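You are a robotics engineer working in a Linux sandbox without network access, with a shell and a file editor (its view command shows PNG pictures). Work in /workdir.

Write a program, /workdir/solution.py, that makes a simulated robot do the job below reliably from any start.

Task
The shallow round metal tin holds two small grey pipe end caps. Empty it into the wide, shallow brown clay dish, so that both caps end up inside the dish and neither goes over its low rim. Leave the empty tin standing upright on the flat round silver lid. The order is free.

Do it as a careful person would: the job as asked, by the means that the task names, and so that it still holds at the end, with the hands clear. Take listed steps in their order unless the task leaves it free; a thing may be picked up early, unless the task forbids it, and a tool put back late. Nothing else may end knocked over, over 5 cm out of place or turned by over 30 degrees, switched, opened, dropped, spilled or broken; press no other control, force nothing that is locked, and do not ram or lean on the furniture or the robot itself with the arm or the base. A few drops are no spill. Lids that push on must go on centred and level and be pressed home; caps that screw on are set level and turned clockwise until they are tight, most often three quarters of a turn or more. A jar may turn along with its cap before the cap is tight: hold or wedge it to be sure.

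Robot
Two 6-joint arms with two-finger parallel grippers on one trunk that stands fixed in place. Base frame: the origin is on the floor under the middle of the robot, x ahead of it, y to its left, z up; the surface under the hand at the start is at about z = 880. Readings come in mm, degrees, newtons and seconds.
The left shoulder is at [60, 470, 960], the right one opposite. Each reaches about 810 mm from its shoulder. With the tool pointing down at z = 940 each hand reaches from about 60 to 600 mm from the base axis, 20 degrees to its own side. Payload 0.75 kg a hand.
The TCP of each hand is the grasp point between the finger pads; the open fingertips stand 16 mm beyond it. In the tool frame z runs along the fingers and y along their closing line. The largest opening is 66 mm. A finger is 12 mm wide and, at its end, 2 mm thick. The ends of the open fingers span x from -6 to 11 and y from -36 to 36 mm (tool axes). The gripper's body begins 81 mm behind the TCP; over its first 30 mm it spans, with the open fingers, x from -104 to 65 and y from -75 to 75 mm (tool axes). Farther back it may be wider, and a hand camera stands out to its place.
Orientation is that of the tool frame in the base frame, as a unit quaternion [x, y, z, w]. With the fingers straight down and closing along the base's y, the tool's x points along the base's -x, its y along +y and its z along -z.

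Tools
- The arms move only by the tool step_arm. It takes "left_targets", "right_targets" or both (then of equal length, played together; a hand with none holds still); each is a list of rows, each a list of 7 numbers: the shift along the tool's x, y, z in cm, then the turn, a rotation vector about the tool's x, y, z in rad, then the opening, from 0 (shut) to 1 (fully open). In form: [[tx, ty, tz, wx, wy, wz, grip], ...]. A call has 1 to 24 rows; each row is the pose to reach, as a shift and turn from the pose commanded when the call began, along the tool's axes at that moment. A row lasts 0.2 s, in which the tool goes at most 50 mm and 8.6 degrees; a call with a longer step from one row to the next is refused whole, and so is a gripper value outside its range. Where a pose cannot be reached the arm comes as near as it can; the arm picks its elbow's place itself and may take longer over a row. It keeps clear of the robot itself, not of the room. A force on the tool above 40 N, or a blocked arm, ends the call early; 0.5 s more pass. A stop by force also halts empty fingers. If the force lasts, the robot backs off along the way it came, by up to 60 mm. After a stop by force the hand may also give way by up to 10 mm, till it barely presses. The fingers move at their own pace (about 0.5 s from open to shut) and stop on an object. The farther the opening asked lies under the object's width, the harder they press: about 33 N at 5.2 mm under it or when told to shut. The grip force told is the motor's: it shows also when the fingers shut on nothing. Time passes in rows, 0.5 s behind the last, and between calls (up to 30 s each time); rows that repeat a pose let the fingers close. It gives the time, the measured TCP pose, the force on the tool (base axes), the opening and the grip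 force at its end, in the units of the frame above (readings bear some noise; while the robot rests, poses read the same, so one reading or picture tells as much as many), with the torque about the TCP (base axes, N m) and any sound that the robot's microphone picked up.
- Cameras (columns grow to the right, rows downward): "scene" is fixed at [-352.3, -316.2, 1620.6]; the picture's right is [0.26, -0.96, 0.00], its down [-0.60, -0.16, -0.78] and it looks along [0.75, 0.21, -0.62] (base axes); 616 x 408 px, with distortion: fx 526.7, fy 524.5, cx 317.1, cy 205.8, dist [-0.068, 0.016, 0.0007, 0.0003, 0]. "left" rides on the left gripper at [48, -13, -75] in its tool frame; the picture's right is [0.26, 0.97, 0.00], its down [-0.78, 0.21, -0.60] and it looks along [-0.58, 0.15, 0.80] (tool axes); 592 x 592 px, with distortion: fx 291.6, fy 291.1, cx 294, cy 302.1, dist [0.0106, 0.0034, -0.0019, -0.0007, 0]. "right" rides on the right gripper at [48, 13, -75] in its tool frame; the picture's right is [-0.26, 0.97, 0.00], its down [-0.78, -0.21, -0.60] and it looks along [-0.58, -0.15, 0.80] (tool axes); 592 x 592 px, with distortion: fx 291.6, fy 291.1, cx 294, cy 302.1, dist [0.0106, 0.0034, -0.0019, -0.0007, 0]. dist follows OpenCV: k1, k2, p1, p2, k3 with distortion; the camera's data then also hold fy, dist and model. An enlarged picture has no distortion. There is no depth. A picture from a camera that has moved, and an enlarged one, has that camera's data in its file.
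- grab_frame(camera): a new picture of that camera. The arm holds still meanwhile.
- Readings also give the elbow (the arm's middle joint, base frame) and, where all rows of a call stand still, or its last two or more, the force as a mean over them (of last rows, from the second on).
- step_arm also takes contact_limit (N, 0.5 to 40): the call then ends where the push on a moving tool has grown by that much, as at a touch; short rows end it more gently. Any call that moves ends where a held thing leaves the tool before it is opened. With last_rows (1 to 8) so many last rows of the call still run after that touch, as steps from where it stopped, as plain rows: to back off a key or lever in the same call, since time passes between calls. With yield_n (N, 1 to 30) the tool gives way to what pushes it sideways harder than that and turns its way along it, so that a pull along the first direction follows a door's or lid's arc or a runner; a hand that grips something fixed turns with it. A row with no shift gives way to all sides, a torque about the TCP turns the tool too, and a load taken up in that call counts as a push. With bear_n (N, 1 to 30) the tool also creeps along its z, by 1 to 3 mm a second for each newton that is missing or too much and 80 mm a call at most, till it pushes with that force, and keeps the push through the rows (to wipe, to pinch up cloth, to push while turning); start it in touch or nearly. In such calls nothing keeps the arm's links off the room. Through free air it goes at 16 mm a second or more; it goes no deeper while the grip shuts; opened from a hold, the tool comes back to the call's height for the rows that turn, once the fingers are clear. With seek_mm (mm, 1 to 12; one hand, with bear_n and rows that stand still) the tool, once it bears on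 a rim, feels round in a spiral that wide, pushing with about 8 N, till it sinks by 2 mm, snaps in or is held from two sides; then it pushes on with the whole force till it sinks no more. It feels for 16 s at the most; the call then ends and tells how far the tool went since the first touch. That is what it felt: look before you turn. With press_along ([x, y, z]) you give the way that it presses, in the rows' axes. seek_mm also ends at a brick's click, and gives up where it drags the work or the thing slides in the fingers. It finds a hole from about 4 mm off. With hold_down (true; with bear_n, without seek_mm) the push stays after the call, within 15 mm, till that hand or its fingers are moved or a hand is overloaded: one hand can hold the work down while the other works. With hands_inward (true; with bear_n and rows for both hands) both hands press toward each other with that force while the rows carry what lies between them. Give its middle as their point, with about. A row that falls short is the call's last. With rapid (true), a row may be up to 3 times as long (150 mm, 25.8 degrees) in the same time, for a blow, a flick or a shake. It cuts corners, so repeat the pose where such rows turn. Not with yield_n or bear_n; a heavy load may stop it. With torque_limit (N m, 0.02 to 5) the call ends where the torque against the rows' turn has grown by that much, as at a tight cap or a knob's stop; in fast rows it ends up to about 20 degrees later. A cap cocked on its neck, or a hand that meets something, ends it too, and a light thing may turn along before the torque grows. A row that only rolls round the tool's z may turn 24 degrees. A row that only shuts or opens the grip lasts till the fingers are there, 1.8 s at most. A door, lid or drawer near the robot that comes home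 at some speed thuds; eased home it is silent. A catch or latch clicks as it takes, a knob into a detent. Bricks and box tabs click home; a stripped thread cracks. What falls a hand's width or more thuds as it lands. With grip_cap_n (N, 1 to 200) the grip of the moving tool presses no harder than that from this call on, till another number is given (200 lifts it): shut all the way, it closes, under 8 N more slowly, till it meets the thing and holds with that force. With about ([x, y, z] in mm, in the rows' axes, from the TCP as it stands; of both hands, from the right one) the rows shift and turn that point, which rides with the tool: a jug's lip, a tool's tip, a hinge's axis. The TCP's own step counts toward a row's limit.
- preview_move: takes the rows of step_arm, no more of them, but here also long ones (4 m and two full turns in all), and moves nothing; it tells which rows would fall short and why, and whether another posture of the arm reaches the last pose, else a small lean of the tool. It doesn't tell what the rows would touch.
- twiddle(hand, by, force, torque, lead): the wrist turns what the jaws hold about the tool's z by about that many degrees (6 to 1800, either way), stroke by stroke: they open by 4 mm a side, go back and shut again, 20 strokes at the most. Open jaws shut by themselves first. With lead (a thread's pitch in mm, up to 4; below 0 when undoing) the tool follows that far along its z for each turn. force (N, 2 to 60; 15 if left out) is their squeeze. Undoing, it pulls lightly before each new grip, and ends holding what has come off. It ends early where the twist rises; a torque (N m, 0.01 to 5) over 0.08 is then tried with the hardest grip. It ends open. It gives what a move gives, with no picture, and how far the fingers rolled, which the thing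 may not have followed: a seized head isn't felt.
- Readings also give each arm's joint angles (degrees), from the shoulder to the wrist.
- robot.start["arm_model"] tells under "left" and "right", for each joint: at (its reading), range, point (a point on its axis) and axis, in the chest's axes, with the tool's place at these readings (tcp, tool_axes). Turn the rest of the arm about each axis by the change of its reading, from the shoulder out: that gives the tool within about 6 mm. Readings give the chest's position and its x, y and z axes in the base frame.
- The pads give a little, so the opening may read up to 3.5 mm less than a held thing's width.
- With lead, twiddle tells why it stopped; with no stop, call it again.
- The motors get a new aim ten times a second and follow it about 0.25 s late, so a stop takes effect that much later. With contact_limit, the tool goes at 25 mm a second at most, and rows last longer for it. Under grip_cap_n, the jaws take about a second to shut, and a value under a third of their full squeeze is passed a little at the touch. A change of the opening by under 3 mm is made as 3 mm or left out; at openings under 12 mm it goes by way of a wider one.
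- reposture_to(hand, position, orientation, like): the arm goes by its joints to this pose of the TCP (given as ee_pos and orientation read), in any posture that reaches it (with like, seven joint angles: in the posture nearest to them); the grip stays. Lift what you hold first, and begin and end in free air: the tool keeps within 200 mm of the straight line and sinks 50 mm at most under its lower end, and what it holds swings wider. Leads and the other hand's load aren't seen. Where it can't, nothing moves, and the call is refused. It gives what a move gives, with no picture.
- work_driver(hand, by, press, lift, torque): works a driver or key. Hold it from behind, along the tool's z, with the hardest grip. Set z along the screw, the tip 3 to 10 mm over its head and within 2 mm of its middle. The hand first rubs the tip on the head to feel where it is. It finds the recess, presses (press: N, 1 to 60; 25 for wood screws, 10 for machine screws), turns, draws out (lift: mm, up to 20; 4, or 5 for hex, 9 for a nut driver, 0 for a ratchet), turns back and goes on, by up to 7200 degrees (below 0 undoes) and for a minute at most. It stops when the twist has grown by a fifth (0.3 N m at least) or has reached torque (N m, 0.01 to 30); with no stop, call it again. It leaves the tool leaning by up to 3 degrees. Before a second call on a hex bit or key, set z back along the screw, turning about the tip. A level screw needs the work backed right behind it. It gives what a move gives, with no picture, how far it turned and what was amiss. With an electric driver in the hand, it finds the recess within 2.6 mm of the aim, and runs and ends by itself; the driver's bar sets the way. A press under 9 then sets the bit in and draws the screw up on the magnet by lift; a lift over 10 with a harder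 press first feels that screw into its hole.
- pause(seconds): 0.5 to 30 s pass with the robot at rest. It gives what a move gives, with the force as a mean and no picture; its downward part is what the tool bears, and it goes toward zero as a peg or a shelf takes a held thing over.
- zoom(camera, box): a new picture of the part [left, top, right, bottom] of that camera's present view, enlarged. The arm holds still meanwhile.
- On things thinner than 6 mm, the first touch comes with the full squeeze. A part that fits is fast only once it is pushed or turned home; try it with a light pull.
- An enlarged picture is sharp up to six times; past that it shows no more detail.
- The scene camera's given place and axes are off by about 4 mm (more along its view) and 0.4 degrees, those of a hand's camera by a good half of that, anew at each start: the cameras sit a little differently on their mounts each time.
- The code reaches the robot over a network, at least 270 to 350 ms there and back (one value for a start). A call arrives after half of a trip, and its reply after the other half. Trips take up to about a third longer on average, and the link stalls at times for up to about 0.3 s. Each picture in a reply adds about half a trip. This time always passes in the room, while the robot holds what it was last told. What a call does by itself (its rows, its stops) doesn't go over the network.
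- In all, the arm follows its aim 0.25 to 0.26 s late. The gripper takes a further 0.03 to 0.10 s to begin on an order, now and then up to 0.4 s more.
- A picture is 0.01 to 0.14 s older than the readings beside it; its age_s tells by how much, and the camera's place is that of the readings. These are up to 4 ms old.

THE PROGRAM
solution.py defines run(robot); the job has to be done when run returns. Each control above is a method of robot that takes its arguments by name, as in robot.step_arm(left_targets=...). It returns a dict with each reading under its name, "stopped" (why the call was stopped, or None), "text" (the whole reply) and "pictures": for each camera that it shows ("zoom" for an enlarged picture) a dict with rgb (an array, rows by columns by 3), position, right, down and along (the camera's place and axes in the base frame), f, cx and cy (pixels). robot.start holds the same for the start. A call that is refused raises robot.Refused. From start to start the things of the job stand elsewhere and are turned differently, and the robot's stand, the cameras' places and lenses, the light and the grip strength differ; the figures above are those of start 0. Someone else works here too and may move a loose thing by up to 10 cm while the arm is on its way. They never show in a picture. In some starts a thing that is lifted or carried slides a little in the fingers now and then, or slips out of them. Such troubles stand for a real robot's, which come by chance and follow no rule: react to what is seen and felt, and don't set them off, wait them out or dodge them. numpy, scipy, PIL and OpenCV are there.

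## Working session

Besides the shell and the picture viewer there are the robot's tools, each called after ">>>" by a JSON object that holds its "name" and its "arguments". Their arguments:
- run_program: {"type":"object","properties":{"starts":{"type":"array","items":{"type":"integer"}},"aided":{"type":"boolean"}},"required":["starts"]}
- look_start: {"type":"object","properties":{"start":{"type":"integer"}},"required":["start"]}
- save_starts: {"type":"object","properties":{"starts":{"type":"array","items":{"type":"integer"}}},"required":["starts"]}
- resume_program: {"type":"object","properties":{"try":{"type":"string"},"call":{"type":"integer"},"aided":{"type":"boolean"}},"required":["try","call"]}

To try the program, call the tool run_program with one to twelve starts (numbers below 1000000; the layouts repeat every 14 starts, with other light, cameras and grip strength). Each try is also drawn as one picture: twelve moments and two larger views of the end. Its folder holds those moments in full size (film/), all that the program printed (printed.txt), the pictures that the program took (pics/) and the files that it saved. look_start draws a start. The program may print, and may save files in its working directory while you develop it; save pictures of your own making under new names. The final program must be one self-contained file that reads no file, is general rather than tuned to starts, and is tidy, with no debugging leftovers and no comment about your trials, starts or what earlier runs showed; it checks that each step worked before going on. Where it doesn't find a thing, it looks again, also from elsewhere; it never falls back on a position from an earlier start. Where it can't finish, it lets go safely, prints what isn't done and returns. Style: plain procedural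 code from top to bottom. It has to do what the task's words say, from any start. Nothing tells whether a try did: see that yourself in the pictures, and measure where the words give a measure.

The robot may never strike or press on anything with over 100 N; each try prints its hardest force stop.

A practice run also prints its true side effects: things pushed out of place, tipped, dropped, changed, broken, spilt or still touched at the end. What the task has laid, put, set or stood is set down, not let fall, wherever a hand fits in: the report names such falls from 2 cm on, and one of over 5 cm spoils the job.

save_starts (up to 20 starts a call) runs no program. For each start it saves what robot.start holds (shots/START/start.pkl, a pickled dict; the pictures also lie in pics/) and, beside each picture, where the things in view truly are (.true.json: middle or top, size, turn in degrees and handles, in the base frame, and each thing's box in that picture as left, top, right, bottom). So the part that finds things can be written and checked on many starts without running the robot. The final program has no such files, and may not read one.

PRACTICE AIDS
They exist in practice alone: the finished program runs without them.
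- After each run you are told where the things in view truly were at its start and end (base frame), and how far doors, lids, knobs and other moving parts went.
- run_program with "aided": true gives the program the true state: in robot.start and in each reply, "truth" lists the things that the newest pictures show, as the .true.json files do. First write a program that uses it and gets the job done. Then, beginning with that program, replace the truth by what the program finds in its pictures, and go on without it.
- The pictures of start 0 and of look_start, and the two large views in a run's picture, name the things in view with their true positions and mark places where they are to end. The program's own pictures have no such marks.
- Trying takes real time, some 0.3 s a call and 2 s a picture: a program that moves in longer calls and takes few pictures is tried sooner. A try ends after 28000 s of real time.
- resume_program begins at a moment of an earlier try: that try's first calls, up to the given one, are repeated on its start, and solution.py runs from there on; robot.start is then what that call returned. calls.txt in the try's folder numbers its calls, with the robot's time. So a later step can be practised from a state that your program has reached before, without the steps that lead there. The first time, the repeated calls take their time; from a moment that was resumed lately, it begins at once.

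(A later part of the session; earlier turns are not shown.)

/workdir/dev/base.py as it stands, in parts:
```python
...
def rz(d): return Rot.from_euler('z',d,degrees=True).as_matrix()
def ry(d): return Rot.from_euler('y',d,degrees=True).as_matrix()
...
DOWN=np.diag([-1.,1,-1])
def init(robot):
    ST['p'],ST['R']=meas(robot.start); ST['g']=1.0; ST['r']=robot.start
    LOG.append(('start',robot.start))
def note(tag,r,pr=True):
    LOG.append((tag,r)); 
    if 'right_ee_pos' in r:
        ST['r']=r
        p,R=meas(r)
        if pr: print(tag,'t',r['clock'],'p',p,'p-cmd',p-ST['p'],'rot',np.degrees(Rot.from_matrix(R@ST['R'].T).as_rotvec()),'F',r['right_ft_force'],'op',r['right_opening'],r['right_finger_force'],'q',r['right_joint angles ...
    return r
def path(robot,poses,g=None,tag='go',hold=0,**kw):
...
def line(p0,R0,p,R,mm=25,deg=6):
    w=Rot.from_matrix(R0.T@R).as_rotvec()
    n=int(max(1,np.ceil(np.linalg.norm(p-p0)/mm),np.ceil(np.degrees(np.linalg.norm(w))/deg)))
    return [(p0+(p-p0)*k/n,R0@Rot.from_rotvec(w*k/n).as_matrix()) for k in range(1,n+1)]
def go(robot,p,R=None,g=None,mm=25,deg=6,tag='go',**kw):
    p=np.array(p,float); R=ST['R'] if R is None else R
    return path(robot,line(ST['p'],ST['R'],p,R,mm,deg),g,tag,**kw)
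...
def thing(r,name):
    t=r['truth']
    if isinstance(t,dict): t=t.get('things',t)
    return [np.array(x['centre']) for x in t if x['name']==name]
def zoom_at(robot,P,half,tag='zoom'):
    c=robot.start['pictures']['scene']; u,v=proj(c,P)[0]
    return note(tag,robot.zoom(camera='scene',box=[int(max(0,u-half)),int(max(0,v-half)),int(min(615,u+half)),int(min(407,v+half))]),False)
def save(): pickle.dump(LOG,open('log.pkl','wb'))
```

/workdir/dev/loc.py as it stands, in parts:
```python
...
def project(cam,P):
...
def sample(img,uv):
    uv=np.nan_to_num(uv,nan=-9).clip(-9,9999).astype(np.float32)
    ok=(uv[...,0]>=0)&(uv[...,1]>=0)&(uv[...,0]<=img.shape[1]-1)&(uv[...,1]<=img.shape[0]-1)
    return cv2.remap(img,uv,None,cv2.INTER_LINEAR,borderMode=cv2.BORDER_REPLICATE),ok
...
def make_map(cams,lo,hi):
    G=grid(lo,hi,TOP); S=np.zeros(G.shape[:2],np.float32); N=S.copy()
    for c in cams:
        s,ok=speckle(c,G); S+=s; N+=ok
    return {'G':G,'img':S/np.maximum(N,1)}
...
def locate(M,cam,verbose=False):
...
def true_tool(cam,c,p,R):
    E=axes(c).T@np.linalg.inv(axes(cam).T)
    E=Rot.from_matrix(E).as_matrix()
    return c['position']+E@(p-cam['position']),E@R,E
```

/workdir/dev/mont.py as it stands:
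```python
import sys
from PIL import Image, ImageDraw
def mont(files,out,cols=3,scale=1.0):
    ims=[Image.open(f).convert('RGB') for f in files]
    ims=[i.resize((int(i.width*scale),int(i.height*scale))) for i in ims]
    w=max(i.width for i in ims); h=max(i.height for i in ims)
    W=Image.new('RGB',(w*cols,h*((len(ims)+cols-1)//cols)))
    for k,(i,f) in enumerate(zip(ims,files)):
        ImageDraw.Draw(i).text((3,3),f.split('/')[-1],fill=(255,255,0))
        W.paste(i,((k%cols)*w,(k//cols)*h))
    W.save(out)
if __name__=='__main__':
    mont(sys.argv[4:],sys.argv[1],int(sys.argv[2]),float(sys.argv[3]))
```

```bash
cd /workdir; cat > dev/kin.py <<'E'
import numpy as np
from scipy.spatial.transform import Rotation as Rot
from scipy.optimize import least_squares
J=[0,1,3,4,5,6]
def arm_of(start):
    m=start['arm_model']['right']; A=np.array(start['chest axes']).T; o=np.array(start['chest position'])
    ax=np.array(m['axis'])[J]@A.T
    return {'at':np.array(m['at'])[J],'range':np.array(m['range'])[J],'point':np.array(m['point'])[J]@A.T+o,
            'axis':ax/np.linalg.norm(ax,axis=1)[:,None],'tcp':A@m['tcp']+o,'R':Rot.from_matrix(A@np.array(m['tool_axes']).T).as_matrix()}
def fk(arm,q,full=False):
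    R=np.eye(3); t=np.zeros(3); pts=[];axs=[]
    Rs=Rot.from_rotvec(arm['axis']*np.radians(q-arm['at'])[:,None]).as_matrix()
    for Ri,p,a in zip(Rs,arm['point'],arm['axis']):
        pts.append(R@p+t); axs.append(R@a)
        t=t+R@(p-Ri@p); R=R@Ri
    if full: return R@arm['tcp']+t,R@arm['R'],np.array(pts),np.array(axs)
    return R@arm['tcp']+t,R@arm['R']
def ik(arm,p,R,q):
    q=np.array(q,float)
    for _ in range(40):
        p1,R1,pts,axs=fk(arm,q,True)
        e=np.r_[p-p1,200*Rot.from_matrix(R@R1.T).as_rotvec()]
        if np.linalg.norm(e)<0.05: break
        Jm=np.c_[np.cross(axs,p1-pts),200*axs].T
        d=np.degrees(np.linalg.solve(Jm.T@Jm+25*np.eye(6),Jm.T@e))
        q=np.clip(q+d*min(1,10/np.abs(d).max()),*arm['range'].T)
    return q,np.linalg.norm(e)
E
cat > dev/e2.py <<'E'
def tool(az,beta,roll):
    # az: direction the tool points, beta: from straight down, roll about own z
    return rz(az)@ry(-beta)@DOWN@rz(roll)
def run(robot):
    init(robot)
    tin=thing(robot.start,'pad tin')[0]; dish=thing(robot.start,'clay dish')[0]; lid=thing(robot.start,'tin lid')[0]
    note('pic',robot.grab_frame(camera='right'))
    az=lambda p:np.degrees(np.arctan2(p[1]+470,p[0]-60))
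    def visit(p,beta,roll,daz=0,g=1):
        p=np.array(p,float); go(robot,p,tool(az(p)+daz,beta,roll),deg=8,g=g,hold=3); note('pic',robot.grab_frame(camera='right'),False)
    visit([tin[0]-130,tin[1]-30,1120],0,0)
    go(robot,[250,-250,1150],tool(45,0,0),hold=1)
    zoom_at(robot,dish+[-30,0,-18],55,'map'); zoom_at(robot,tin+[-30,0,-15],55,'map'); zoom_at(robot,lid+[-30,0,0],55,'map')
    visit([tin[0]-100,tin[1]-30,1020],0,0)
    visit([tin[0]-100,tin[1]-30,1020],25,0)
    visit([tin[0]-100,tin[1]-30,1020],45,0)
    visit([tin[0]-100,tin[1]-30,1020],45,-85)
    visit([tin[0]-100,tin[1]-30,1020],45,-170)
    visit([tin[0]-100,tin[1]-30,1000],65,-170)
    visit([tin[0]-100,tin[1]-30,1020],85,-170)
    visit([tin[0]-100,tin[1]-30,1020],45,-170)
    visit([tin[0],tin[1],1000],42,-170)
    visit([tin[0],tin[1],965],42,-170)
    visit([tin[0],tin[1],1000],42,-150,-20)
    visit([tin[0],tin[1],1000],42,-170)
    visit([lid[0]-20,lid[1]-40,1000],42,-170)
    visit([dish[0]-30,dish[1]+50,1000],42,-170)
    visit([dish[0]-30,dish[1]+50,1000],70,-170)
    visit([dish[0]-30,dish[1]+50,1020],85,-170)
    visit([dish[0]-60,dish[1]+80,1020],30,-170)
    visit([dish[0]-60,dish[1]+80,1020],20,-90)
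    visit([dish[0]-60,dish[1]+80,1020],20,0)
    # profile views
    c=robot.start['pictures']['scene']; p=np.array([tin[0]-70,tin[1]+20,1000.]); v=p+[0,0,50]-c['position']; v/=np.linalg.norm(v)
    z=np.array([0,0,-1.])-v*(-v[2]); z/=np.linalg.norm(z)
    if v[1]<-0.5:
        y=-v; R=np.c_[np.cross(y,z),y,z]
        go(robot,p,R,g=0.0,hold=4); note('pic',robot.grab_frame(camera='right'),False); zoom_at(robot,p-z*70,65,'side')
        go(robot,p,R@rz(-90),g=0.0,hold=4,deg=8); note('pic',robot.grab_frame(camera='right'),False); zoom_at(robot,p-z*70,65,'side')
        go(robot,p,R@rz(-90),g=0.3,hold=4,deg=8); zoom_at(robot,p-z*70,65,'side')
    save()
E
cat dev/base.py dev/e2.py > solution.py
python3 - <<'E'
import sys; sys.path.insert(0,'dev')
from kin import *; from base import *
import pickle
d=pickle.load(open('shots/4/start.pkl','rb')); arm=arm_of(d)
tool=lambda az,beta,roll: rz(az)@ry(-beta)@DOWN@rz(roll)
q=arm['at']
for p,b,ro in [((360,-200,1020),0,0),((360,-200,1020),45,0),((360,-200,1020),45,-85),((360,-200,1020),45,-170),((360,-200,1020),85,-170),((430,-260,1020),85,-170)]:
    p=np.array(p,float); q,e=ik(arm,p,tool(np.degrees(np.arctan2(p[1]+470,p[0]-60)),b,ro),q); print(q,e,tool(0,b,ro)[:,2])
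E
```

```text
[42.   8.9 86.4  0.  84.8 -0. ] 0.00478175892132199 [ 0.  0. -1.]
[ 42.  -14.7 125.    0.   24.8  -0. ] 0.004127277704706396 [ 0.7  0.  -0.7]
[ 42.  -14.8 125.   -0.2  24.7 -84.8] 0.0461539678955505 [ 0.7  0.  -0.7]
[  42.   -14.8  125.1   -0.1   24.7 -169.9] 0.04905330682137759 [ 0.7  0.  -0.7]
[  42.    -9.3  148.9    0.1  -44.6 -170.1] 0.003734418177368221 [ 1.   0.  -0.1]
[  29.6   -5.5  144.7    0.1  -44.2 -170.1] 0.0033125804355532214 [ 1.   0.  -0.1]
```

>>> {"name": "run_program", "arguments": {"starts": [4,1], "aided": true}}

```text
start 4: the program ran to its end; ended at 78 s after 53 calls; force stops 0; side effects: none; picture: runs/003_start4/film.png
truly, at the start (base frame, mm): pipe end cap middle [460.0, -150.0, 893.0], turned -90.0 degrees; clay dish middle [460.0, -310.0, 898.0], turned -90.0 degrees; pipe end cap middle [460.0, -190.0, 893.0], turned -90.0 degrees; pad tin middle [460.0, -170.0, 895.0], turned -90.0 degrees; tin lid middle [447.0, -48.0, 882.0], turned -167.0 degrees; forty millimetre deck screw middle [366.0, -343.0, 883.0], turned -20.0 degrees; forty millimetre deck screw middle [318.0, -361.0, 883.0], turned -60.0 degrees; motor oil can middle [455.0, -515.0, 1047.0], turned -94.0 degrees; tap spout middle [632.0, 569.0, 976.0], turned to -40.0 degrees (shut -60.0, open 60.0); rusty nipple middle [559.0, -204.0, 894.0], turned -102.0 degrees; coffee maker stop button middle [671.0, -230.0, 1112.0], slid to -0.0 (shut 0.0, open 4.0); forty millimetre deck screw middle [312.0, -85.0, 883.0], turned -72.0 degrees; forty millimetre deck screw middle [355.0, -80.0, 883.0], turned -5.0 degrees; pole clamp middle [553.0, -55.0, 1059.0], turned -90.0 degrees; brew button middle [673.0, -190.0, 1112.0],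 slid to -0.0 (shut 0.0, open 4.0); black hose middle [638.0, -346.0, 913.0]
truly, at the end (base frame, mm): pipe end cap middle [460.0, -150.0, 893.0], turned -90.0 degrees; clay dish middle [460.0, -310.0, 898.0], turned -90.0 degrees; pipe end cap middle [460.0, -190.0, 893.0], turned -90.0 degrees; pad tin middle [460.0, -170.0, 895.0], turned -90.0 degrees; tin lid middle [447.0, -48.0, 882.0], turned -167.0 degrees; forty millimetre deck screw middle [355.0, -80.0, 883.0], turned -5.0 degrees; forty millimetre deck screw middle [312.0, -85.0, 883.0], turned -72.0 degrees; duct tape middle [336.0, -7.0, 905.0], turned -90.0 degrees; rusty nipple middle [559.0, -204.0, 894.0], turned -102.0 degrees; pole clamp middle [553.0, -55.0, 1059.0], turned -90.0 degrees; forty millimetre deck screw middle [366.0, -343.0, 883.0], turned -20.0 degrees; forty millimetre deck screw middle [318.0, -361.0, 883.0], turned -60.0 degrees; corroded flat bar middle [621.0, -190.0, 912.0], turned -102.0 degrees; old pipe middle [614.0, -188.0, 892.0], turned -89.0 degrees; drip emitter middle [496.0, 69.0, 890.0], turned -90.0 degrees; corroded pipe middle [641.0, -195.0, 891.0], turned -89.0 degrees
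truly, parts that move: tap spout turns from -60 (shut) to 60 (open) degrees: -40 at the start, -40 to -40 on the way, -40 at the end; coffee maker stop button slides from 0 (shut) to 4 (open) mm: -0 at the start, -0 to -0 on the way, -0 at the end; brew button slides from 0 (shut) to 4 (open) mm: -0 at the start, -0 to -0 on the way, -0 at the end; tap lever turns from 0 (shut) to 30 (open) degrees: -0 at the start, -0 to -0 on the way, -0 at the end
6.0 0.2 q [42.1, -10.2, 0.0, 148.6, 0.4, -44.0, -170.6] None
go t 31.3 p [ 358.  -201.5 1021.3] p-cmd [-2.  -1.5  1.3] rot [ 0.1 -0.3  0.2] F [-8.2, -7.1, -5.6] op 66.0 0.0 q [42.1, -15.4, 0.0, 125.5, -0.2, 24.6, -170.0] None
go t 34.2 p [ 457.3 -171.  1000.9] p-cmd [-2.7 -1.   0.9] rot [-0.2 -0.4  0.3] F [-10.2, -8.1, -3.1] op 66.0 0.1 q [37.1, 4.4, 0.0, 106.3, -0.6, 27.0, -169.8] None
go t 36.5 p [ 458.8 -169.9  969.1] p-cmd [-1.2  0.1  4.1] rot [ 0.2 -0.6  0.1] F [1.0, 1.2, 6.3] op 66.0 0.1 q [37.1, 7.0, 0.0, 109.6, -0.8, 20.8, -169.4] None
go t 39.4 p [ 459.2 -172.3  997. ] p-cmd [-0.8 -2.3 -3. ] rot [-0.3  0.3  0.1] F [-5.9, -8.4, -3.6] op 66.0 0.0 q [43.6, 6.8, 0.0, 103.6, -31.4, 35.3, -103.2] None
go t 42.3 p [ 460.4 -168.1  988.3] p-cmd [  0.4   1.9 -11.7] rot [-1.   1.1  0.1] F [7.0, 7.4, -3.5] op 66.0 0.1 q [37.1, 6.5, 0.0, 105.3, -0.4, 27.6, -169.7] None
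go t 45.0 p [ 425.2  -90.1 1001.2] p-cmd [-1.8 -2.1  1.2] rot [-0.1  0.  -0.1] F [-10.7, -10.6, -2.5] op 66.0 0.1 q [46.2, 9.7, 0.0, 99.0, -0.3, 29.3, -169.7] None
go t 48.3 p [ 429.3 -258.5  995.2] p-cmd [-0.7  1.5 -4.8] rot [-0.7  0.6  0.1] F [11.4, 7.1, -0.1] op 66.0 0.0 q [30.0, -7.7, 0.0, 121.1, -0.9, 25.4, -169.2] None
go t 51.0 p [ 429.8 -260.1 1006. ] p-cmd [-0.2 -0.1  6. ] rot [ 0.3 -0.5  0.2] F [1.9, -0.7, 7.0] op 66.0 0.1 q [29.4, -9.8, 0.0, 140.0, -1.0, -20.8, -169.1] None
go t 53.3 p [ 431.2 -259.8 1027.3] p-cmd [1.2 0.2 7.3] rot [ 0.3 -0.7  0.2] F [0.2, 1.3, 8.8] op 66.0 0.0 q [29.4, -6.3, 0.0, 144.3, -0.4, -43.7, -169.8] None
go t 56.6 p [ 398.1 -230.4 1021.7] p-cmd [-1.9 -0.4  1.7] rot [-0.  -0.1  0. ] F [-9.9, -8.0, -5.1] op 66.0 0.1 q [35.4, -7.0, 0.0, 110.6, -0.3, 46.2, -169.8] None
go t 60.7 p [ 399.  -231.2 1020.6] p-cmd [-1.  -1.2  0.6] rot [-0.3 -0.2  0.3] F [-11.0, -6.7, -5.6] op 66.0 0.0 q [35.2, -1.6, 0.0, 101.8, -0.2, 59.8, -90.4] None
go t 65.0 p [ 398.7 -230.3 1021.3] p-cmd [-1.3 -0.3  1.3] rot [-0.1 -0.   0.5] F [-3.7, -1.7, -0.9] op 66.0 0.1 q [35.2, -1.5, 0.0, 101.6, 0.1, 60.0, -0.6] None
go t 69.0 p [ 389.2 -151.4 1000.8] p-cmd [-0.8 -1.4  0.8] rot [-0.5 -0.1  0.1] F [-14.0, -5.1, -2.0] op 0.0 23.7 q [26.4, 15.2, 0.0, 92.3, 46.4, 73.6, -8.5] None
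go t 73.9 p [ 390.2 -151.3 1001.2] p-cmd [ 0.2 -1.3  1.2] rot [-0.3 -0.1 -0.2] F [-4.3, -2.7, 0.6] op 0.0 23.4 q [26.3, 15.3, 0.0, 92.2, 46.6, 73.5, -98.4] None
go t 77.3 p [ 390.4 -151.2 1001.1] p-cmd [ 0.4 -1.2  1.1] rot [-0.3 -0.2 -0.1] F [-3.5, -2.0, 2.1] op 20.0 0.0 q [26.4, 15.3, 0.0, 92.1, 46.6, 73.5, -98.5] None

start 1: the program ran to its end; ended at 81 s after 53 calls; force stops 0; side effects: none; picture: runs/003_start1/film.png
truly, at the start (base frame, mm): pipe end cap middle [560.0, -150.0, 893.0], turned -90.0 degrees; clay dish middle [560.0, -310.0, 898.0], turned -90.0 degrees; pipe end cap middle [560.0, -190.0, 893.0], turned -90.0 degrees; pad tin middle [560.0, -170.0, 895.0], turned -90.0 degrees; tin lid middle [544.0, -63.0, 882.0], turned -1.0 degrees; forty millimetre deck screw middle [418.0, -361.0, 883.0], turned -60.0 degrees; forty millimetre deck screw middle [466.0, -343.0, 883.0], turned -20.0 degrees; duct tape middle [436.0, -7.0, 905.0], turned -90.0 degrees; motor oil can middle [555.0, -515.0, 1047.0], turned -94.0 degrees; pole clamp middle [653.0, -55.0, 1059.0], turned -90.0 degrees
truly, at the end (base frame, mm): pipe end cap middle [560.0, -150.0, 893.0], turned -90.0 degrees; clay dish middle [560.0, -310.0, 898.0], turned -90.0 degrees; pipe end cap middle [560.0, -190.0, 893.0], turned -90.0 degrees; pad tin middle [560.0, -170.0, 895.0], turned -90.0 degrees; tin lid middle [544.0, -63.0, 882.0], turned -1.0 degrees; forty millimetre deck screw middle [455.0, -80.0, 883.0], turned -5.0 degrees; forty millimetre deck screw middle [412.0, -85.0, 883.0], turned -72.0 degrees; duct tape middle [436.0, -7.0, 905.0], turned -90.0 degrees; pole clamp middle [653.0, -55.0, 1059.0], turned -90.0 degrees;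 rusty nipple middle [659.0, -204.0, 894.0], turned -102.0 degrees; forty millimetre deck screw middle [466.0, -343.0, 883.0], turned -20.0 degrees; corroded flat bar middle [721.0, -190.0, 912.0], turned -102.0 degrees; old pipe middle [714.0, -188.0, 892.0], turned -89.0 degrees; forty millimetre deck screw middle [418.0, -361.0, 883.0], turned -60.0 degrees; drip emitter middle [596.0, 69.0, 890.0], turned -90.0 degrees; corroded pipe middle [741.0, -195.0, 891.0], turned -89.0 degrees
truly, parts that move: coffee maker stop button slides from 0 (shut) to 4 (open) mm: -0 at the start, -0 to -0 on the way, -0 at the end; brew button slides from 0 (shut) to 4 (open) mm: -0 at the start, -0 to -0 on the way, -0 at the end
0, 8.1] op 65.9 0.1 q [34.0, 3.0, 0.0, 132.8, 0.1, -41.6, -169.7] None
go t 33.3 p [ 457.5 -201.8 1020.6] p-cmd [-2.5 -1.8  0.6] rot [ 0.3  0.1 -0.2] F [-11.8, -6.6, -4.7] op 65.9 0.1 q [34.0, -0.8, 0.0, 110.2, 0.0, 25.5, -169.8] None
go t 36.2 p [ 557.3 -170.  1000.8] p-cmd [-2.7  0.   0.8] rot [ 0.1 -0.1  0.2] F [-15.4, -8.4, -4.6] op 65.9 0.0 q [31.0, 19.4, 0.0, 84.8, 0.4, 33.6, -170.4] None
go t 38.6 p [ 559.7 -169.1  971.3] p-cmd [-0.3  0.9  6.3] rot [ 0.4 -0.5  0.1] F [2.2, 2.3, 6.1] op 65.9 0.1 q [31.0, 21.4, 0.0, 87.9, 0.3, 28.1, -170.3] None
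go t 41.5 p [ 558.8 -172.6  999.9] p-cmd [-1.2 -2.6 -0.1] rot [0.1 0.3 0. ] F [-14.0, -12.2, -3.2] op 65.9 0.0 q [36.4, 21.5, 0.0, 81.6, -25.8, 40.8, -110.3] None
go t 44.5 p [ 560.1 -168.2  984.9] p-cmd [  0.1   1.8 -15.1] rot [-0.5  1.4  0.3] F [6.2, 5.2, -3.3] op 65.9 0.1 q [31.0, 21.5, 0.0, 84.1, 0.7, 33.8, -170.6] None
go t 47.3 p [ 524.1 -106.1  998.7] p-cmd [ 0.1 -3.1 -1.3] rot [-0.3  0.4 -0.3] F [-14.6, -10.5, -4.8] op 65.9 0.0 q [38.1, 21.5, 0.0, 81.8, -0.1, 35.1, -169.9] None
go t 50.7 p [ 531.4 -257.9  987.9] p-cmd [  1.4   2.1 -12.1] rot [-0.2  1.4 -0.1] F [11.3, 6.3, -3.1] op 65.9 0.0 q [24.1, 9.2, 0.0, 101.8, 0.9, 28.3, -170.5] None
go t 53.4 p [ 531.1 -259.   996.5] p-cmd [ 1.1  1.  -3.5] rot [ 0.   0.6 -0.2] F [8.4, 5.0, 0.6] op 65.9 0.1 q [24.1, 6.5, 0.0, 121.6, -0.1, -17.7, -169.7] None
go t 55.8 p [ 529.6 -258.5 1025.5] p-cmd [-0.4  1.5  5.5] rot [ 0.4 -0.2  0.3] F [1.7, 1.1, 7.2] op 65.9 0.0 q [24.1, 7.7, 0.0, 126.1, -0.5, -39.3, -169.4] None
go t 59.2 p [ 498.5 -232.8 1020. ] p-cmd [-1.5 -2.8  0. ] rot [ 0.2  0.1 -0.2] F [-13.0, -7.9, -5.5] op 65.9 0.0 q [28.3, 8.5, 0.0, 92.0, 0.4, 49.3, -170.4] None
go t 63.3 p [ 498.3 -230.4 1021. ] p-cmd [-1.7 -0.4  1. ] rot [ 0.3 -0.2  0.4] F [-15.8, -7.5, -6.0] op 65.9 0.0 q [28.6, 14.2, 0.0, 81.1, 0.3, 64.4, -90.5] None
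go t 67.7 p [ 499.5 -230.3 1021.2] p-cmd [-0.5 -0.3  1.2] rot [ 0.3 -0.   0. ] F [0.7, -0.3, 3.7] op 65.9 0.0 q [28.5, 14.6, 0.0, 80.5, 0.2, 64.9, -0.2] None
go t 71.4 p [ 488.7 -150.1 1001.5] p-cmd [-1.3 -0.1  1.5] rot [-0.1 -0.2  0.2] F [-18.6, -6.9, -3.8] op 0.0 18.0 q [23.5, 28.6, 0.0, 68.7, 39.2, 76.5, 4.8] None
go t 76.6 p [ 489.6 -150.1 1001.2] p-cmd [-0.4 -0.1  1.2] rot [ 0.1  0.3 -0.2] F [-13.3, -6.0, -2.2] op 0.0 17.5 q [23.3, 28.9, 0.0, 68.4, 39.4, 76.6, -84.8] None
go t 80.5 p [ 489.9 -150.3 1001. ] p-cmd [-0.1 -0.3  1. ] rot [ 0.1  0.2 -0.2] F [3.4, -0.9, 1.0] op 19.8 0.1 q [23.4, 28.9, 0.0, 68.4, 39.2, 76.6, -84.7] None
```

```bash
cd /workdir; cat > dev/t2.py <<'E'
import sys; sys.path.insert(0,'dev')
from loc import *; from kin import *
import pickle,time
np.set_printoptions(precision=1,suppress=True,linewidth=200)
def collect(d):
    L=pickle.load(open(d+'/log.pkl','rb'))
    zs=[r['pictures']['zoom'] for t,r in L if t=='map']
    tin=[t for t in L[0][1]['truth'] if t['name']=='pad tin'][0]['centre']
    M=make_map(zs,(tin[0]-220,tin[1]-260),(tin[0]+160,tin[1]+280))
    out=[]
    for t,r in L:
        if 'right_ee_pos' in r: last=r
        if 'right' in r['pictures']:
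            cam=r['pictures']['right']; c=locate(M,cam)
            p=np.array(last['right_ee_pos']); R=Rot.from_quat(last['right_orientation']).as_matrix()
            q=np.array(last['right_joint angles'])[J]
            if c is None or c['n']<12: out.append(dict(q=q,ok=False,p=p,R=R)); continue
            pt,Rt,E=true_tool(cam,c,p,R)
            out.append(dict(q=q,ok=True,p=p,R=R,pt=pt,Rt=Rt,E=E,n=c['n'],sd=c['sd'],F=np.array(last['right_ft_force'])))
    return L[0][1],out
if __name__=='__main__':
  for d in sys.argv[1:]:
    st,out=collect(d); pickle.dump((st,out),open(d+'/loc.pkl','wb')); arm=arm_of(st)
    for o in out:
        if not o['ok']: print(o['q'],'fail'); continue
        print(o['q'],'dp',o['pt']-o['p'],'rot',np.degrees(Rot.from_matrix(o['E']).as_rotvec()),o['n'],o['sd'][:3].max().round(1),'fk',np.abs(fk(arm,o['q'])[0]-o['p']).max().round(1))
E
python3 dev/t2.py runs/003_start4 runs/003_start1; ls runs/003_start1/pics | tail -12 | tr '\n' ' '
```

```text
[27.4 -1.8 83.8  0.1 98.5 27.2] dp [-4.4 10.7  5.3] rot [-1.6 -5.4  1.1] 153 0.2 fk 0.4
[27.4 -1.8 83.8  0.1 98.5 27.2] dp [-4.3 10.6  5.3] rot [-1.6 -5.4  1.1] 151 0.2 fk 0.4
[ 45.3   5.5  71.3  -0.3 103.1   0.3] dp [-6.2 13.3  5.4] rot [ 0.4 -5.4  0.9] 188 0.1 fk 0.3
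[42.   8.4 86.7 -0.2 85.2  0.1] dp [-6.3 13.2  5. ] rot [ 0.  -5.6  2.1] 118 0.1 fk 0.3
[ 42.   -5.3 108.2  -0.2  53.1   0. ] dp [-10.5  13.8   9.5] rot [ 0.1 -5.8  2.7] 69 0.1 fk 0.6
[ 42.  -14.1 124.9  -0.4  25.1   0.1] fail
[ 42.2 -14.1 125.   -0.7  24.9 -84.4] dp [-14.3  13.7  12.9] rot [ 0.2 -5.5  3.3] 69 0.1 fk 0.5
[  42.1  -14.2  125.    -0.6   24.7 -169.7] dp [-13.   15.3  15.3] rot [ 0.2 -5.5  3.3] 162 0.1 fk 0.4
[  42.   -14.9  141.1    0.5  -11.6 -170.6] dp [-27.7  22.3  15.8] rot [ 1.2 -4.3  6.1] 111 0.1 fk 0.4
[  42.1  -10.2  148.6    0.4  -44.  -170.6] dp [-30.1  17.1  15.4] rot [ 0.3 -5.   3.9] 78 0.1 fk 0.1
[  42.1  -15.4  125.5   -0.2   24.6 -170. ] dp [-16.7  18.4  14.6] rot [ 0.7 -4.7  4.4] 161 0.1 fk 0.2
[  37.1    4.4  106.3   -0.6   27.  -169.8] dp [-12.4  15.7  14.7] rot [-0.5 -5.4  3.2] 207 0.1 fk 0.2
[  37.1    7.   109.6   -0.8   20.8 -169.4] dp [-13.7  17.   14.6] rot [-0.3 -5.2  3.7] 195 0.1 fk 0.2
[  43.6    6.8  103.6  -31.4   35.3 -103.2] dp [-15.7  21.1  14. ] rot [ 0.1 -4.3  5. ] 146 0.1 fk 0.6
[  37.1    6.5  105.3   -0.4   27.6 -169.7] dp [-12.2  15.9  14.5] rot [-0.5 -5.4  3.3] 206 0.1 fk 0.1
[  46.2    9.7   99.    -0.3   29.3 -169.7] dp [-13.7  16.5  14.7] rot [ 0.4 -5.4  3.1] 170 0.1 fk 0.2
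[  30.    -7.7  121.1   -0.9   25.4 -169.2] dp [-10.7  14.6  15. ] rot [-1.1 -5.2  3.4] 212 0.1 fk 0.6
[  29.4   -9.8  140.    -1.   -20.8 -169.1] dp [-25.   22.4  15.5] rot [-0.3 -4.7  5.2] 105 0.1 fk 0.4
[  29.4   -6.3  144.3   -0.4  -43.7 -169.8] dp [-27.7  19.9  15.3] rot [-0.8 -4.9  4.1] 81 0.1 fk 0.5
[  35.4   -7.   110.6   -0.3   46.2 -169.8] dp [-6.7 12.5 12.8] rot [-0.7 -5.4  2.7] 233 0.1 fk 0.3
[ 35.2  -1.6 101.8  -0.2  59.8 -90.4] dp [-6.1 10.   9.1] rot [-0.6 -5.5  2.5] 128 0.1 fk 0.5
[ 35.2  -1.5 101.6   0.1  60.   -0.6] dp [-9.  12.7  8.2] rot [-0.7 -5.8  2.4] 70 0.2 fk 0.4
[26.4 15.2 92.3 46.4 73.6 -8.5] dp [-10.3   5.6  -5.3] rot [-2.6 -5.3  0.1] 63 0.2 fk 0.5
[ 26.3  15.3  92.2  46.6  73.5 -98.4] dp [-8.4  3.  -7.6] rot [-2.5 -5.1  0.1] 80 0.1 fk 0.4
[ 48.8  -3.   75.5   0.  108.1  48.8] dp [-0.7 -4.1 -4.6] rot [-1.5  0.7  0.4] 140 0.1 fk 0.3
[ 48.8  -3.   75.5   0.  108.1  48.8] dp [-0.8 -4.1 -4.6] rot [-1.5  0.7  0.4] 136 0.2 fk 0.3
[ 36.2  24.4  43.7   0.1 111.8   0.3] dp [-2.3 -3.6 -3.1] rot [-0.9  0.9  0.5] 181 0.2 fk 0.6
[34.2 25.2 62.1  0.  92.7 -0.3] dp [-2.2 -3.8 -2.9] rot [-1.   1.   0.4] 129 0.1 fk 0.4
[33.9  9.9 90.3  0.5 56.5 -0.4] dp [-1.5 -3.7 -4. ] rot [-1.3  0.8  0.3] 60 0.1 fk 0.4
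[ 33.9   1.1 109.3   1.   26.1  -1. ] dp [ 0.4 -2.6 -3.5] rot [-1.7  1.4 -0.1] 26 0.5 fk 0.6
[ 33.9   1.  109.4   0.7  26.  -85.7] dp [-3.8 -2.8 -6.6] rot [-1.2  1.1  0.4] 54 0.2 fk 0.3
[  33.9    0.9  109.5    0.7   25.6 -170.5] dp [-4.7 -6.6 -8.8] rot [-1.5  1.1  0.2] 146 0.1 fk 0.3
[  34.     0.1  125.9    0.2  -10.7 -169.9] dp [-1.5 -5.5 -9.6] rot [-1.8  0.9 -0.1] 121 0.1 fk 0.4
[  34.     3.   132.8    0.1  -41.6 -169.7] dp [ 1.2 -3.7 -8.9] rot [-2.   1.  -0.4] 80 0.1 fk 0.3
[  34.    -0.8  110.2    0.    25.5 -169.8] dp [-4.2 -6.5 -8.6] rot [-1.5  1.   0.2] 151 0.1 fk 0.6
[  31.    19.4   84.8    0.4   33.6 -170.4] dp [-4.  -7.3 -7.5] rot [-1.4  1.2  0.3] 190 0.1 fk 0.7
[  31.    21.4   87.9    0.3   28.1 -170.3] dp [-3.8 -7.6 -7.5] rot [-1.4  1.3  0.3] 172 0.1 fk 0.2
[  36.4   21.5   81.6  -25.8   40.8 -110.3] dp [-3.1 -7.7 -6.8] rot [-1.6  1.2 -0.2] 111 0.1 fk 0.5
[  31.    21.5   84.1    0.7   33.8 -170.6] dp [-4.1 -7.5 -8. ] rot [-1.3  1.3  0.3] 185 0.1 fk 0.2
[  38.1   21.5   81.8   -0.1   35.1 -169.9] dp [-3.  -7.6 -8.1] rot [-1.5  1.   0.2] 171 0.1 fk 0.2
[  24.1    9.2  101.8    0.9   28.3 -170.5] dp [-5.7 -6.3 -7.9] rot [-1.2  1.3  0.3] 155 0.1 fk 0.4
[  24.1    6.5  121.6   -0.1  -17.7 -169.7] dp [-1.6 -5.3 -8.9] rot [-1.6  1.3 -0.1] 77 0.1 fk 0.2
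[  24.1    7.7  126.1   -0.5  -39.3 -169.4] dp [ 0.7 -4.7 -8.4] rot [-1.7  1.3 -0.4] 51 0.1 fk 0.3
[  28.3    8.5   92.     0.4   49.3 -170.4] dp [-6.5 -7.2 -6.7] rot [-1.2  1.3  0.3] 162 0.1 fk 0.5
[ 28.6  14.2  81.1   0.3  64.4 -90.5] dp [-6.2 -3.3 -4.8] rot [-0.8  1.2  0.4] 122 0.1 fk 0.4
[28.5 14.6 80.5  0.2 64.9 -0.2] dp [-2.  -4.1 -3.7] rot [-1.   0.8  0.4] 67 0.1 fk 0.4
[23.5 28.6 68.7 39.2 76.5  4.8] dp [-2.4 -2.4 -1.6] rot [-0.5  0.4  0.8] 73 0.3 fk 0.2
[ 23.3  28.9  68.4  39.4  76.6 -84.8] dp [-5.7 -1.5 -0.7] rot [0.  0.6 0.8] 61 0.1 fk 0.6
056_right.json 056_right.png 058_right.json 058_right.png 059_zoom.json 059_zoom.png 062_right.json 062_right.png 063_zoom.json 063_zoom.png 065_zoom.json 065_zoom.png 
```

```bash
cd /workdir; cat > dev/t3.py <<'E'
import sys; sys.path.insert(0,'dev')
from kin import *
import pickle
np.set_printoptions(precision=1,suppress=True,linewidth=200)
def model(arm,q,x):
    p0,R0=fk(arm,q)
    p,R=fk(arm,q+x[:6])
    E=Rot.from_rotvec(np.radians(x[9:12])).as_matrix()
    p=p+x[6:9]+R@x[12:15]; R=E@R@Rot.from_rotvec(np.radians(x[15:18])).as_matrix()
    return p-p0,R@R0.T
SD=np.r_[[1,1,1,3,3,3],[10]*3,[.5]*3,[2]*3,[.3]*3]
def res(arm,o,x):
    dp,E=model(arm,o['q'],x)
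    return np.r_[dp-(o['pt']-o['p']),np.degrees(Rot.from_matrix(E@o['E'].T).as_rotvec())]
for d in sys.argv[1:]:
    st,out=pickle.load(open(d+'/loc.pkl','rb')); arm=arm_of(st); out=[o for o in out if o['ok']]
    f=lambda x:np.r_[np.concatenate([res(arm,o,x)/[1.5,1.5,1.5,.4,.4,.4] for o in out]),x/SD]
    x=least_squares(f,np.zeros(18),loss='soft_l1').x; print(x)
    for o in out: print(o['q'],res(arm,o,x))
E
python3 dev/t3.py runs/003_start4 runs/003_start1; P=runs/003_start1/pics;  python3 dev/mont.py pics/a.png 3 1 $P/059_zoom.png $P/063_zoom.png $P/065_zoom.png $(ls $P/*right.png | sed -n '12p;13p;17p')
```

```text
[  1.1   0.   -0.2  -4.   -3.9  -0.4 -18.2   8.4  -0.9   0.2   0.1   0.2   2.    1.3  -4.3   0.2  -0.1  -0. ]
[27.4 -1.8 83.8  0.1 98.5 27.2] [-0.3 -0.6 -0.3  0.1 -0.   0.1]
[27.4 -1.8 83.8  0.1 98.5 27.2] [-0.3 -0.5 -0.3  0.   0.   0.1]
[ 45.3   5.5  71.3  -0.3 103.1   0.3] [-0.4  0.2 -0.2 -0.1 -0.2  0.1]
[42.   8.4 86.7 -0.2 85.2  0.1] [ 0.2  0.1  0.1 -0.  -0.1  0.1]
[ 42.   -5.3 108.2  -0.2  53.1   0. ] [ 0.2 -0.   0.  -0.2  0.  -0.1]
[ 42.2 -14.1 125.   -0.7  24.9 -84.4] [ 0.2 -0.3 -0.5 -0.  -0.1 -0.1]
[  42.1  -14.2  125.    -0.6   24.7 -169.7] [-0.  -0.1 -0.4 -0.1  0.1 -0.1]
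[  42.   -14.9  141.1    0.5  -11.6 -170.6] [ 5.2 -5.1  0.4 -0.7 -0.8 -2.1]
[  42.1  -10.2  148.6    0.4  -44.  -170.6] [-1.1  0.9  0.3  0.3  0.2  0.6]
[  42.1  -15.4  125.5   -0.2   24.6 -170. ] [ 3.6 -3.5  0.4 -0.6 -0.7 -1.3]
[  37.1    4.4  106.3   -0.6   27.  -169.8] [-0.4  0.3 -0.2  0.1  0.1  0. ]
[  37.1    7.   109.6   -0.8   20.8 -169.4] [ 0.1  0.1 -0.1  0.   0.  -0. ]
[  43.6    6.8  103.6  -31.4   35.3 -103.2] [-0.4  0.7  0.5  0.2 -0.1  0.1]
[  37.1    6.5  105.3   -0.4   27.6 -169.7] [-0.2  0.2 -0.2  0.1  0.1  0. ]
[  46.2    9.7   99.    -0.3   29.3 -169.7] [-0.2  0.2 -0.2  0.  -0.  -0. ]
[  30.    -7.7  121.1   -0.9   25.4 -169.2] [-0.4  0.1 -0.6  0.1  0.1  0. ]
[  29.4   -9.8  140.    -1.   -20.8 -169.1] [ 1.7 -2.9  0.6 -0.3 -0.2 -1. ]
[  29.4   -6.3  144.3   -0.4  -43.7 -169.8] [-1.3  1.   0.2  0.4  0.1  0.5]
[  35.4   -7.   110.6   -0.3   46.2 -169.8] [-0.5  0.5 -0.2  0.   0.1  0.1]
[ 35.2  -1.6 101.8  -0.2  59.8 -90.4] [-0.2  0.3  0.3  0.1 -0.   0.1]
[ 35.2  -1.5 101.6   0.1  60.   -0.6] [ 0.2 -0.3  0.7 -0.1  0.1  0. ]
[26.4 15.2 92.3 46.4 73.6 -8.5] [ 0.3  0.7 -0.2  0.   0.3  0. ]
[ 26.3  15.3  92.2  46.6  73.5 -98.4] [ 0.1  1.2 -0.1  0.2  0.2 -0. ]
[-0.7 -0.2  0.4  0.1  1.3 -0.9 -2.4  1.3 -0.4 -0.3  0.   0.1 -3.   0.7  2.5  0.1 -0.2 -0. ]
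[ 48.8  -3.   75.5   0.  108.1  48.8] [-0.  -0.5  1.1  0.1  0.2  0. ]
[ 48.8  -3.   75.5   0.  108.1  48.8] [ 0.  -0.5  1.1  0.1  0.2  0. ]
[ 36.2  24.4  43.7   0.1 111.8   0.3] [ 0.2  0.   0.  -0.1  0.1 -0. ]
[34.2 25.2 62.1  0.  92.7 -0.3] [-0.1 -0.1 -0.2  0.  -0.  -0. ]
[33.9  9.9 90.3  0.5 56.5 -0.4] [-0.1  0.2  0.   0.1  0.  -0. ]
[ 33.9   1.1 109.3   1.   26.1  -1. ] [-1.2 -0.5 -0.6  0.3 -0.7  0.1]
[ 33.9   1.  109.4   0.7  26.  -85.7] [-0.5  0.2  0.1 -0.  -0.2 -0.1]
[  33.9    0.9  109.5    0.7   25.6 -170.5] [ 0.7  0.2  0.5 -0.   0.1 -0. ]
[  34.     0.1  125.9    0.2  -10.7 -169.9] [-0.1  0.2  0.4  0.   0.1  0.1]
[  34.     3.   132.8    0.1  -41.6 -169.7] [-0.2 -0.1 -0.1  0.1 -0.  -0. ]
[  34.    -0.8  110.2    0.    25.5 -169.8] [ 0.3  0.2  0.2 -0.   0.1  0. ]
[  31.    19.4   84.8    0.4   33.6 -170.4] [ 0.1 -0.  -0.3 -0.   0.  -0. ]
[  31.    21.4   87.9    0.3   28.1 -170.3] [ 0.   0.2 -0.3 -0.  -0.1 -0.1]
[  36.4   21.5   81.6  -25.8   40.8 -110.3] [-0.1 -0.  -0.4  0.1 -0.1 -0.1]
[  31.    21.5   84.1    0.7   33.8 -170.6] [ 0.1  0.1  0.3 -0.1 -0.  -0. ]
[  38.1   21.5   81.8   -0.1   35.1 -169.9] [ 0.3  0.   0.3 -0.   0.1  0. ]
[  24.1    9.2  101.8    0.9   28.3 -170.5] [ 0.2 -0.2  0.  -0.1  0.   0. ]
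[  24.1    6.5  121.6   -0.1  -17.7 -169.7] [-0.2 -0.1 -0.3 -0.  -0.1 -0. ]
[  24.1    7.7  126.1   -0.5  -39.3 -169.4] [-0.4  0.1 -0.6  0.  -0.1 -0. ]
[  28.3    8.5   92.     0.4   49.3 -170.4] [ 0.5  0.2 -0.3 -0.   0.1  0. ]
[ 28.6  14.2  81.1   0.3  64.4 -90.5] [-0.  -0.1 -0.2 -0.   0.  -0. ]
[28.5 14.6 80.5  0.2 64.9 -0.2] [-0.   0.3 -0.1 -0.1  0.1 -0.1]
[23.5 28.6 68.7 39.2 76.5  4.8] [ 0.6  0.1 -0.4 -0.   0.   0. ]
[ 23.3  28.9  68.4  39.4  76.6 -84.8] [-0.1  0.1  0.2 -0.2 -0.1  0. ]
```

View /workdir/pics/a.png

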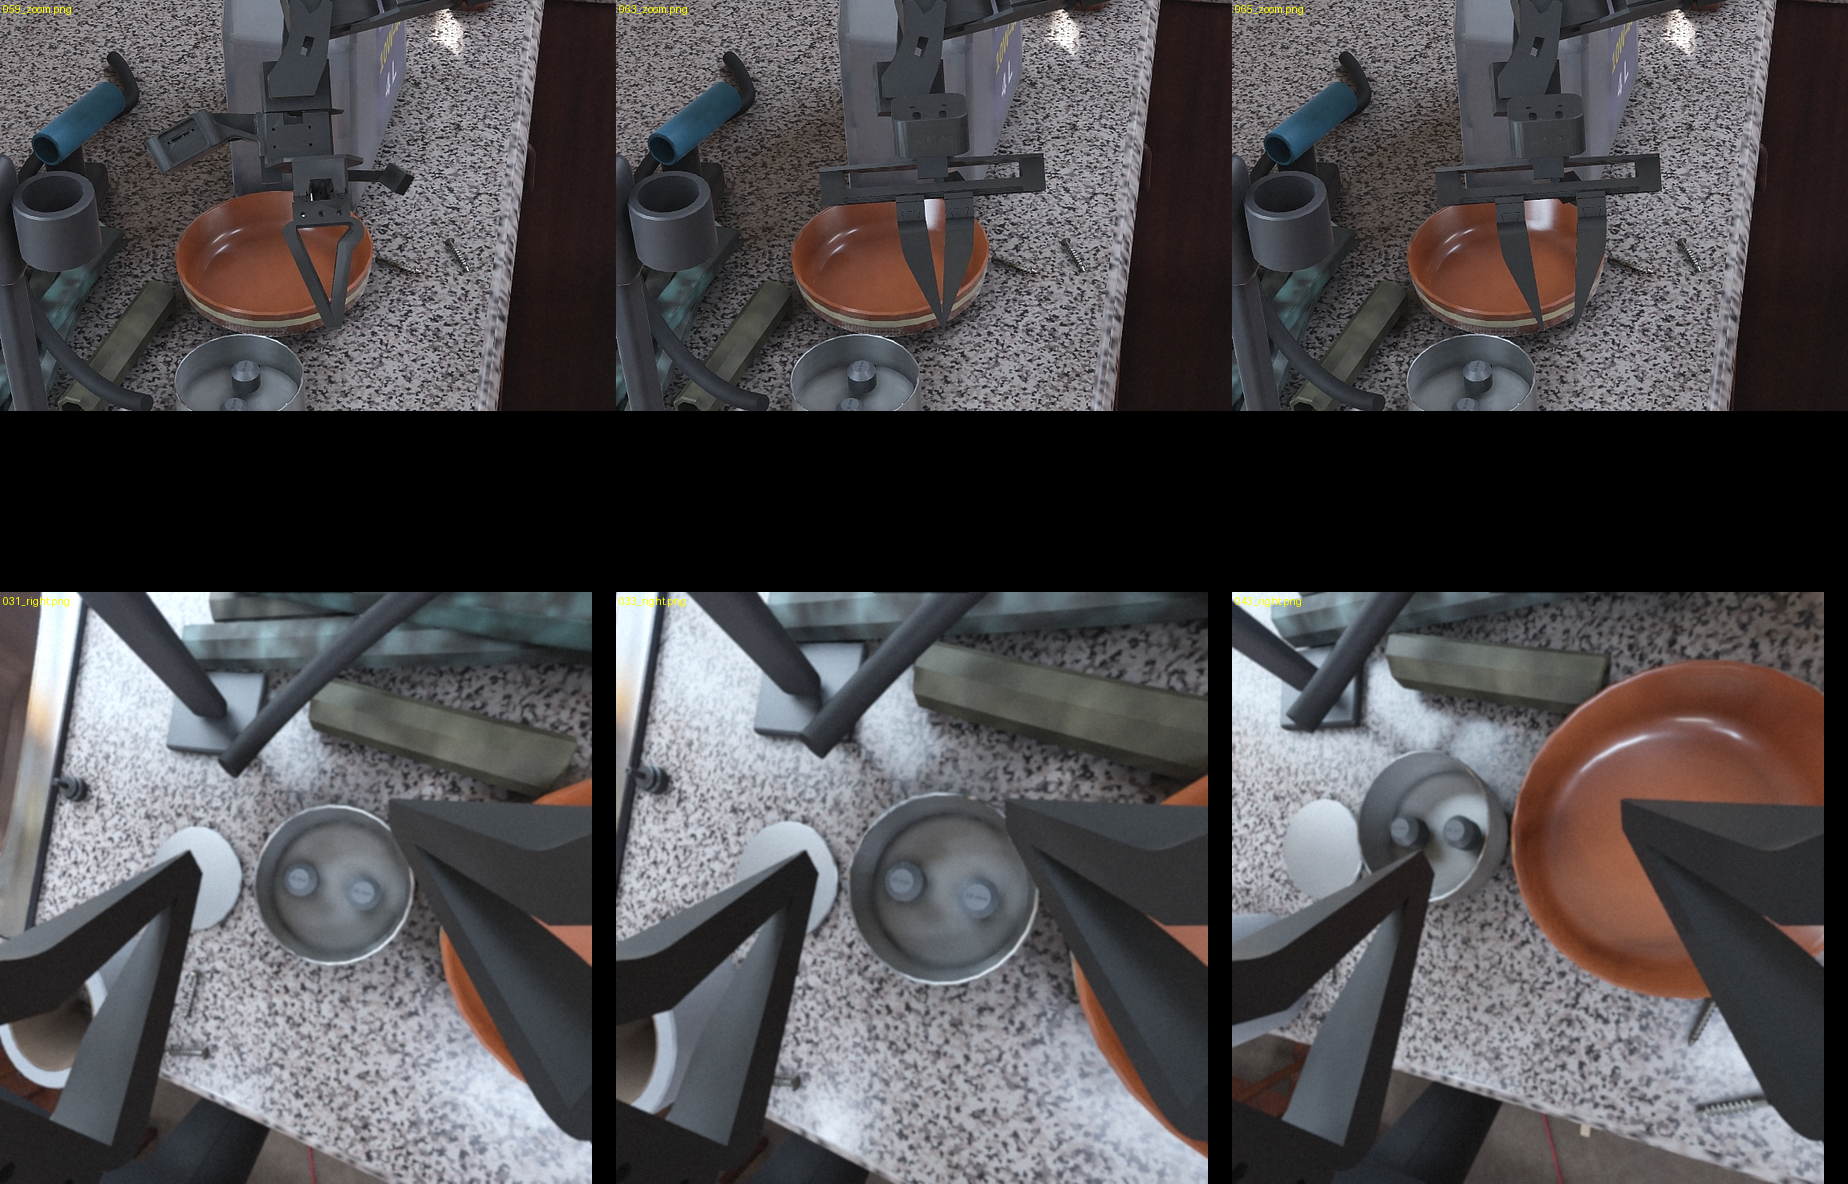

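```bash
cd /workdir
cat > dev/t4.py <<'E'
import sys; sys.path.insert(0,'dev')
from loc import *; from kin import *
import pickle
from PIL import Image,ImageDraw
L=pickle.load(open('runs/003_start1/log.pkl','rb'))
ims=[]
for t,r in L:
    if 'right_ee_pos' in r: last=r
    if t=='side':
        cam=r['pictures']['zoom']; p=np.array(last['right_ee_pos'])+[-1,-2.5,-4]; R=Rot.from_quat(last['right_orientation']).as_matrix()
        a=R[:,0] if not ims else R[:,1]
        U,V=np.meshgrid(np.arange(-110,90,.33),np.arange(-150,25,.33))
        im,ok=sample(cam['rgb'],project(cam,p+U[...,None]*a+V[...,None]*R[:,2]))
        im=Image.fromarray((255*(im/255.)**0.6).astype(np.uint8)); d=ImageDraw.Draw(im)
        for u in range(-100,90,20):
            for v in range(-140,25,20):
                x,y=(u+110)/.33,(v+150)/.33; d.line([x-3,y,x+3,y],fill='yellow'); d.line([x,y-3,x,y+3],fill='yellow')
                if u==-100: d.text((0,y),str(v),fill='cyan')
                if v==20: d.text((x,y),str(u),fill='cyan')
        ims.append(np.array(im))
Image.fromarray(np.hstack(ims[:2])).save('pics/a.png')
E
python3 dev/t4.py
```

```text
(no output)
```

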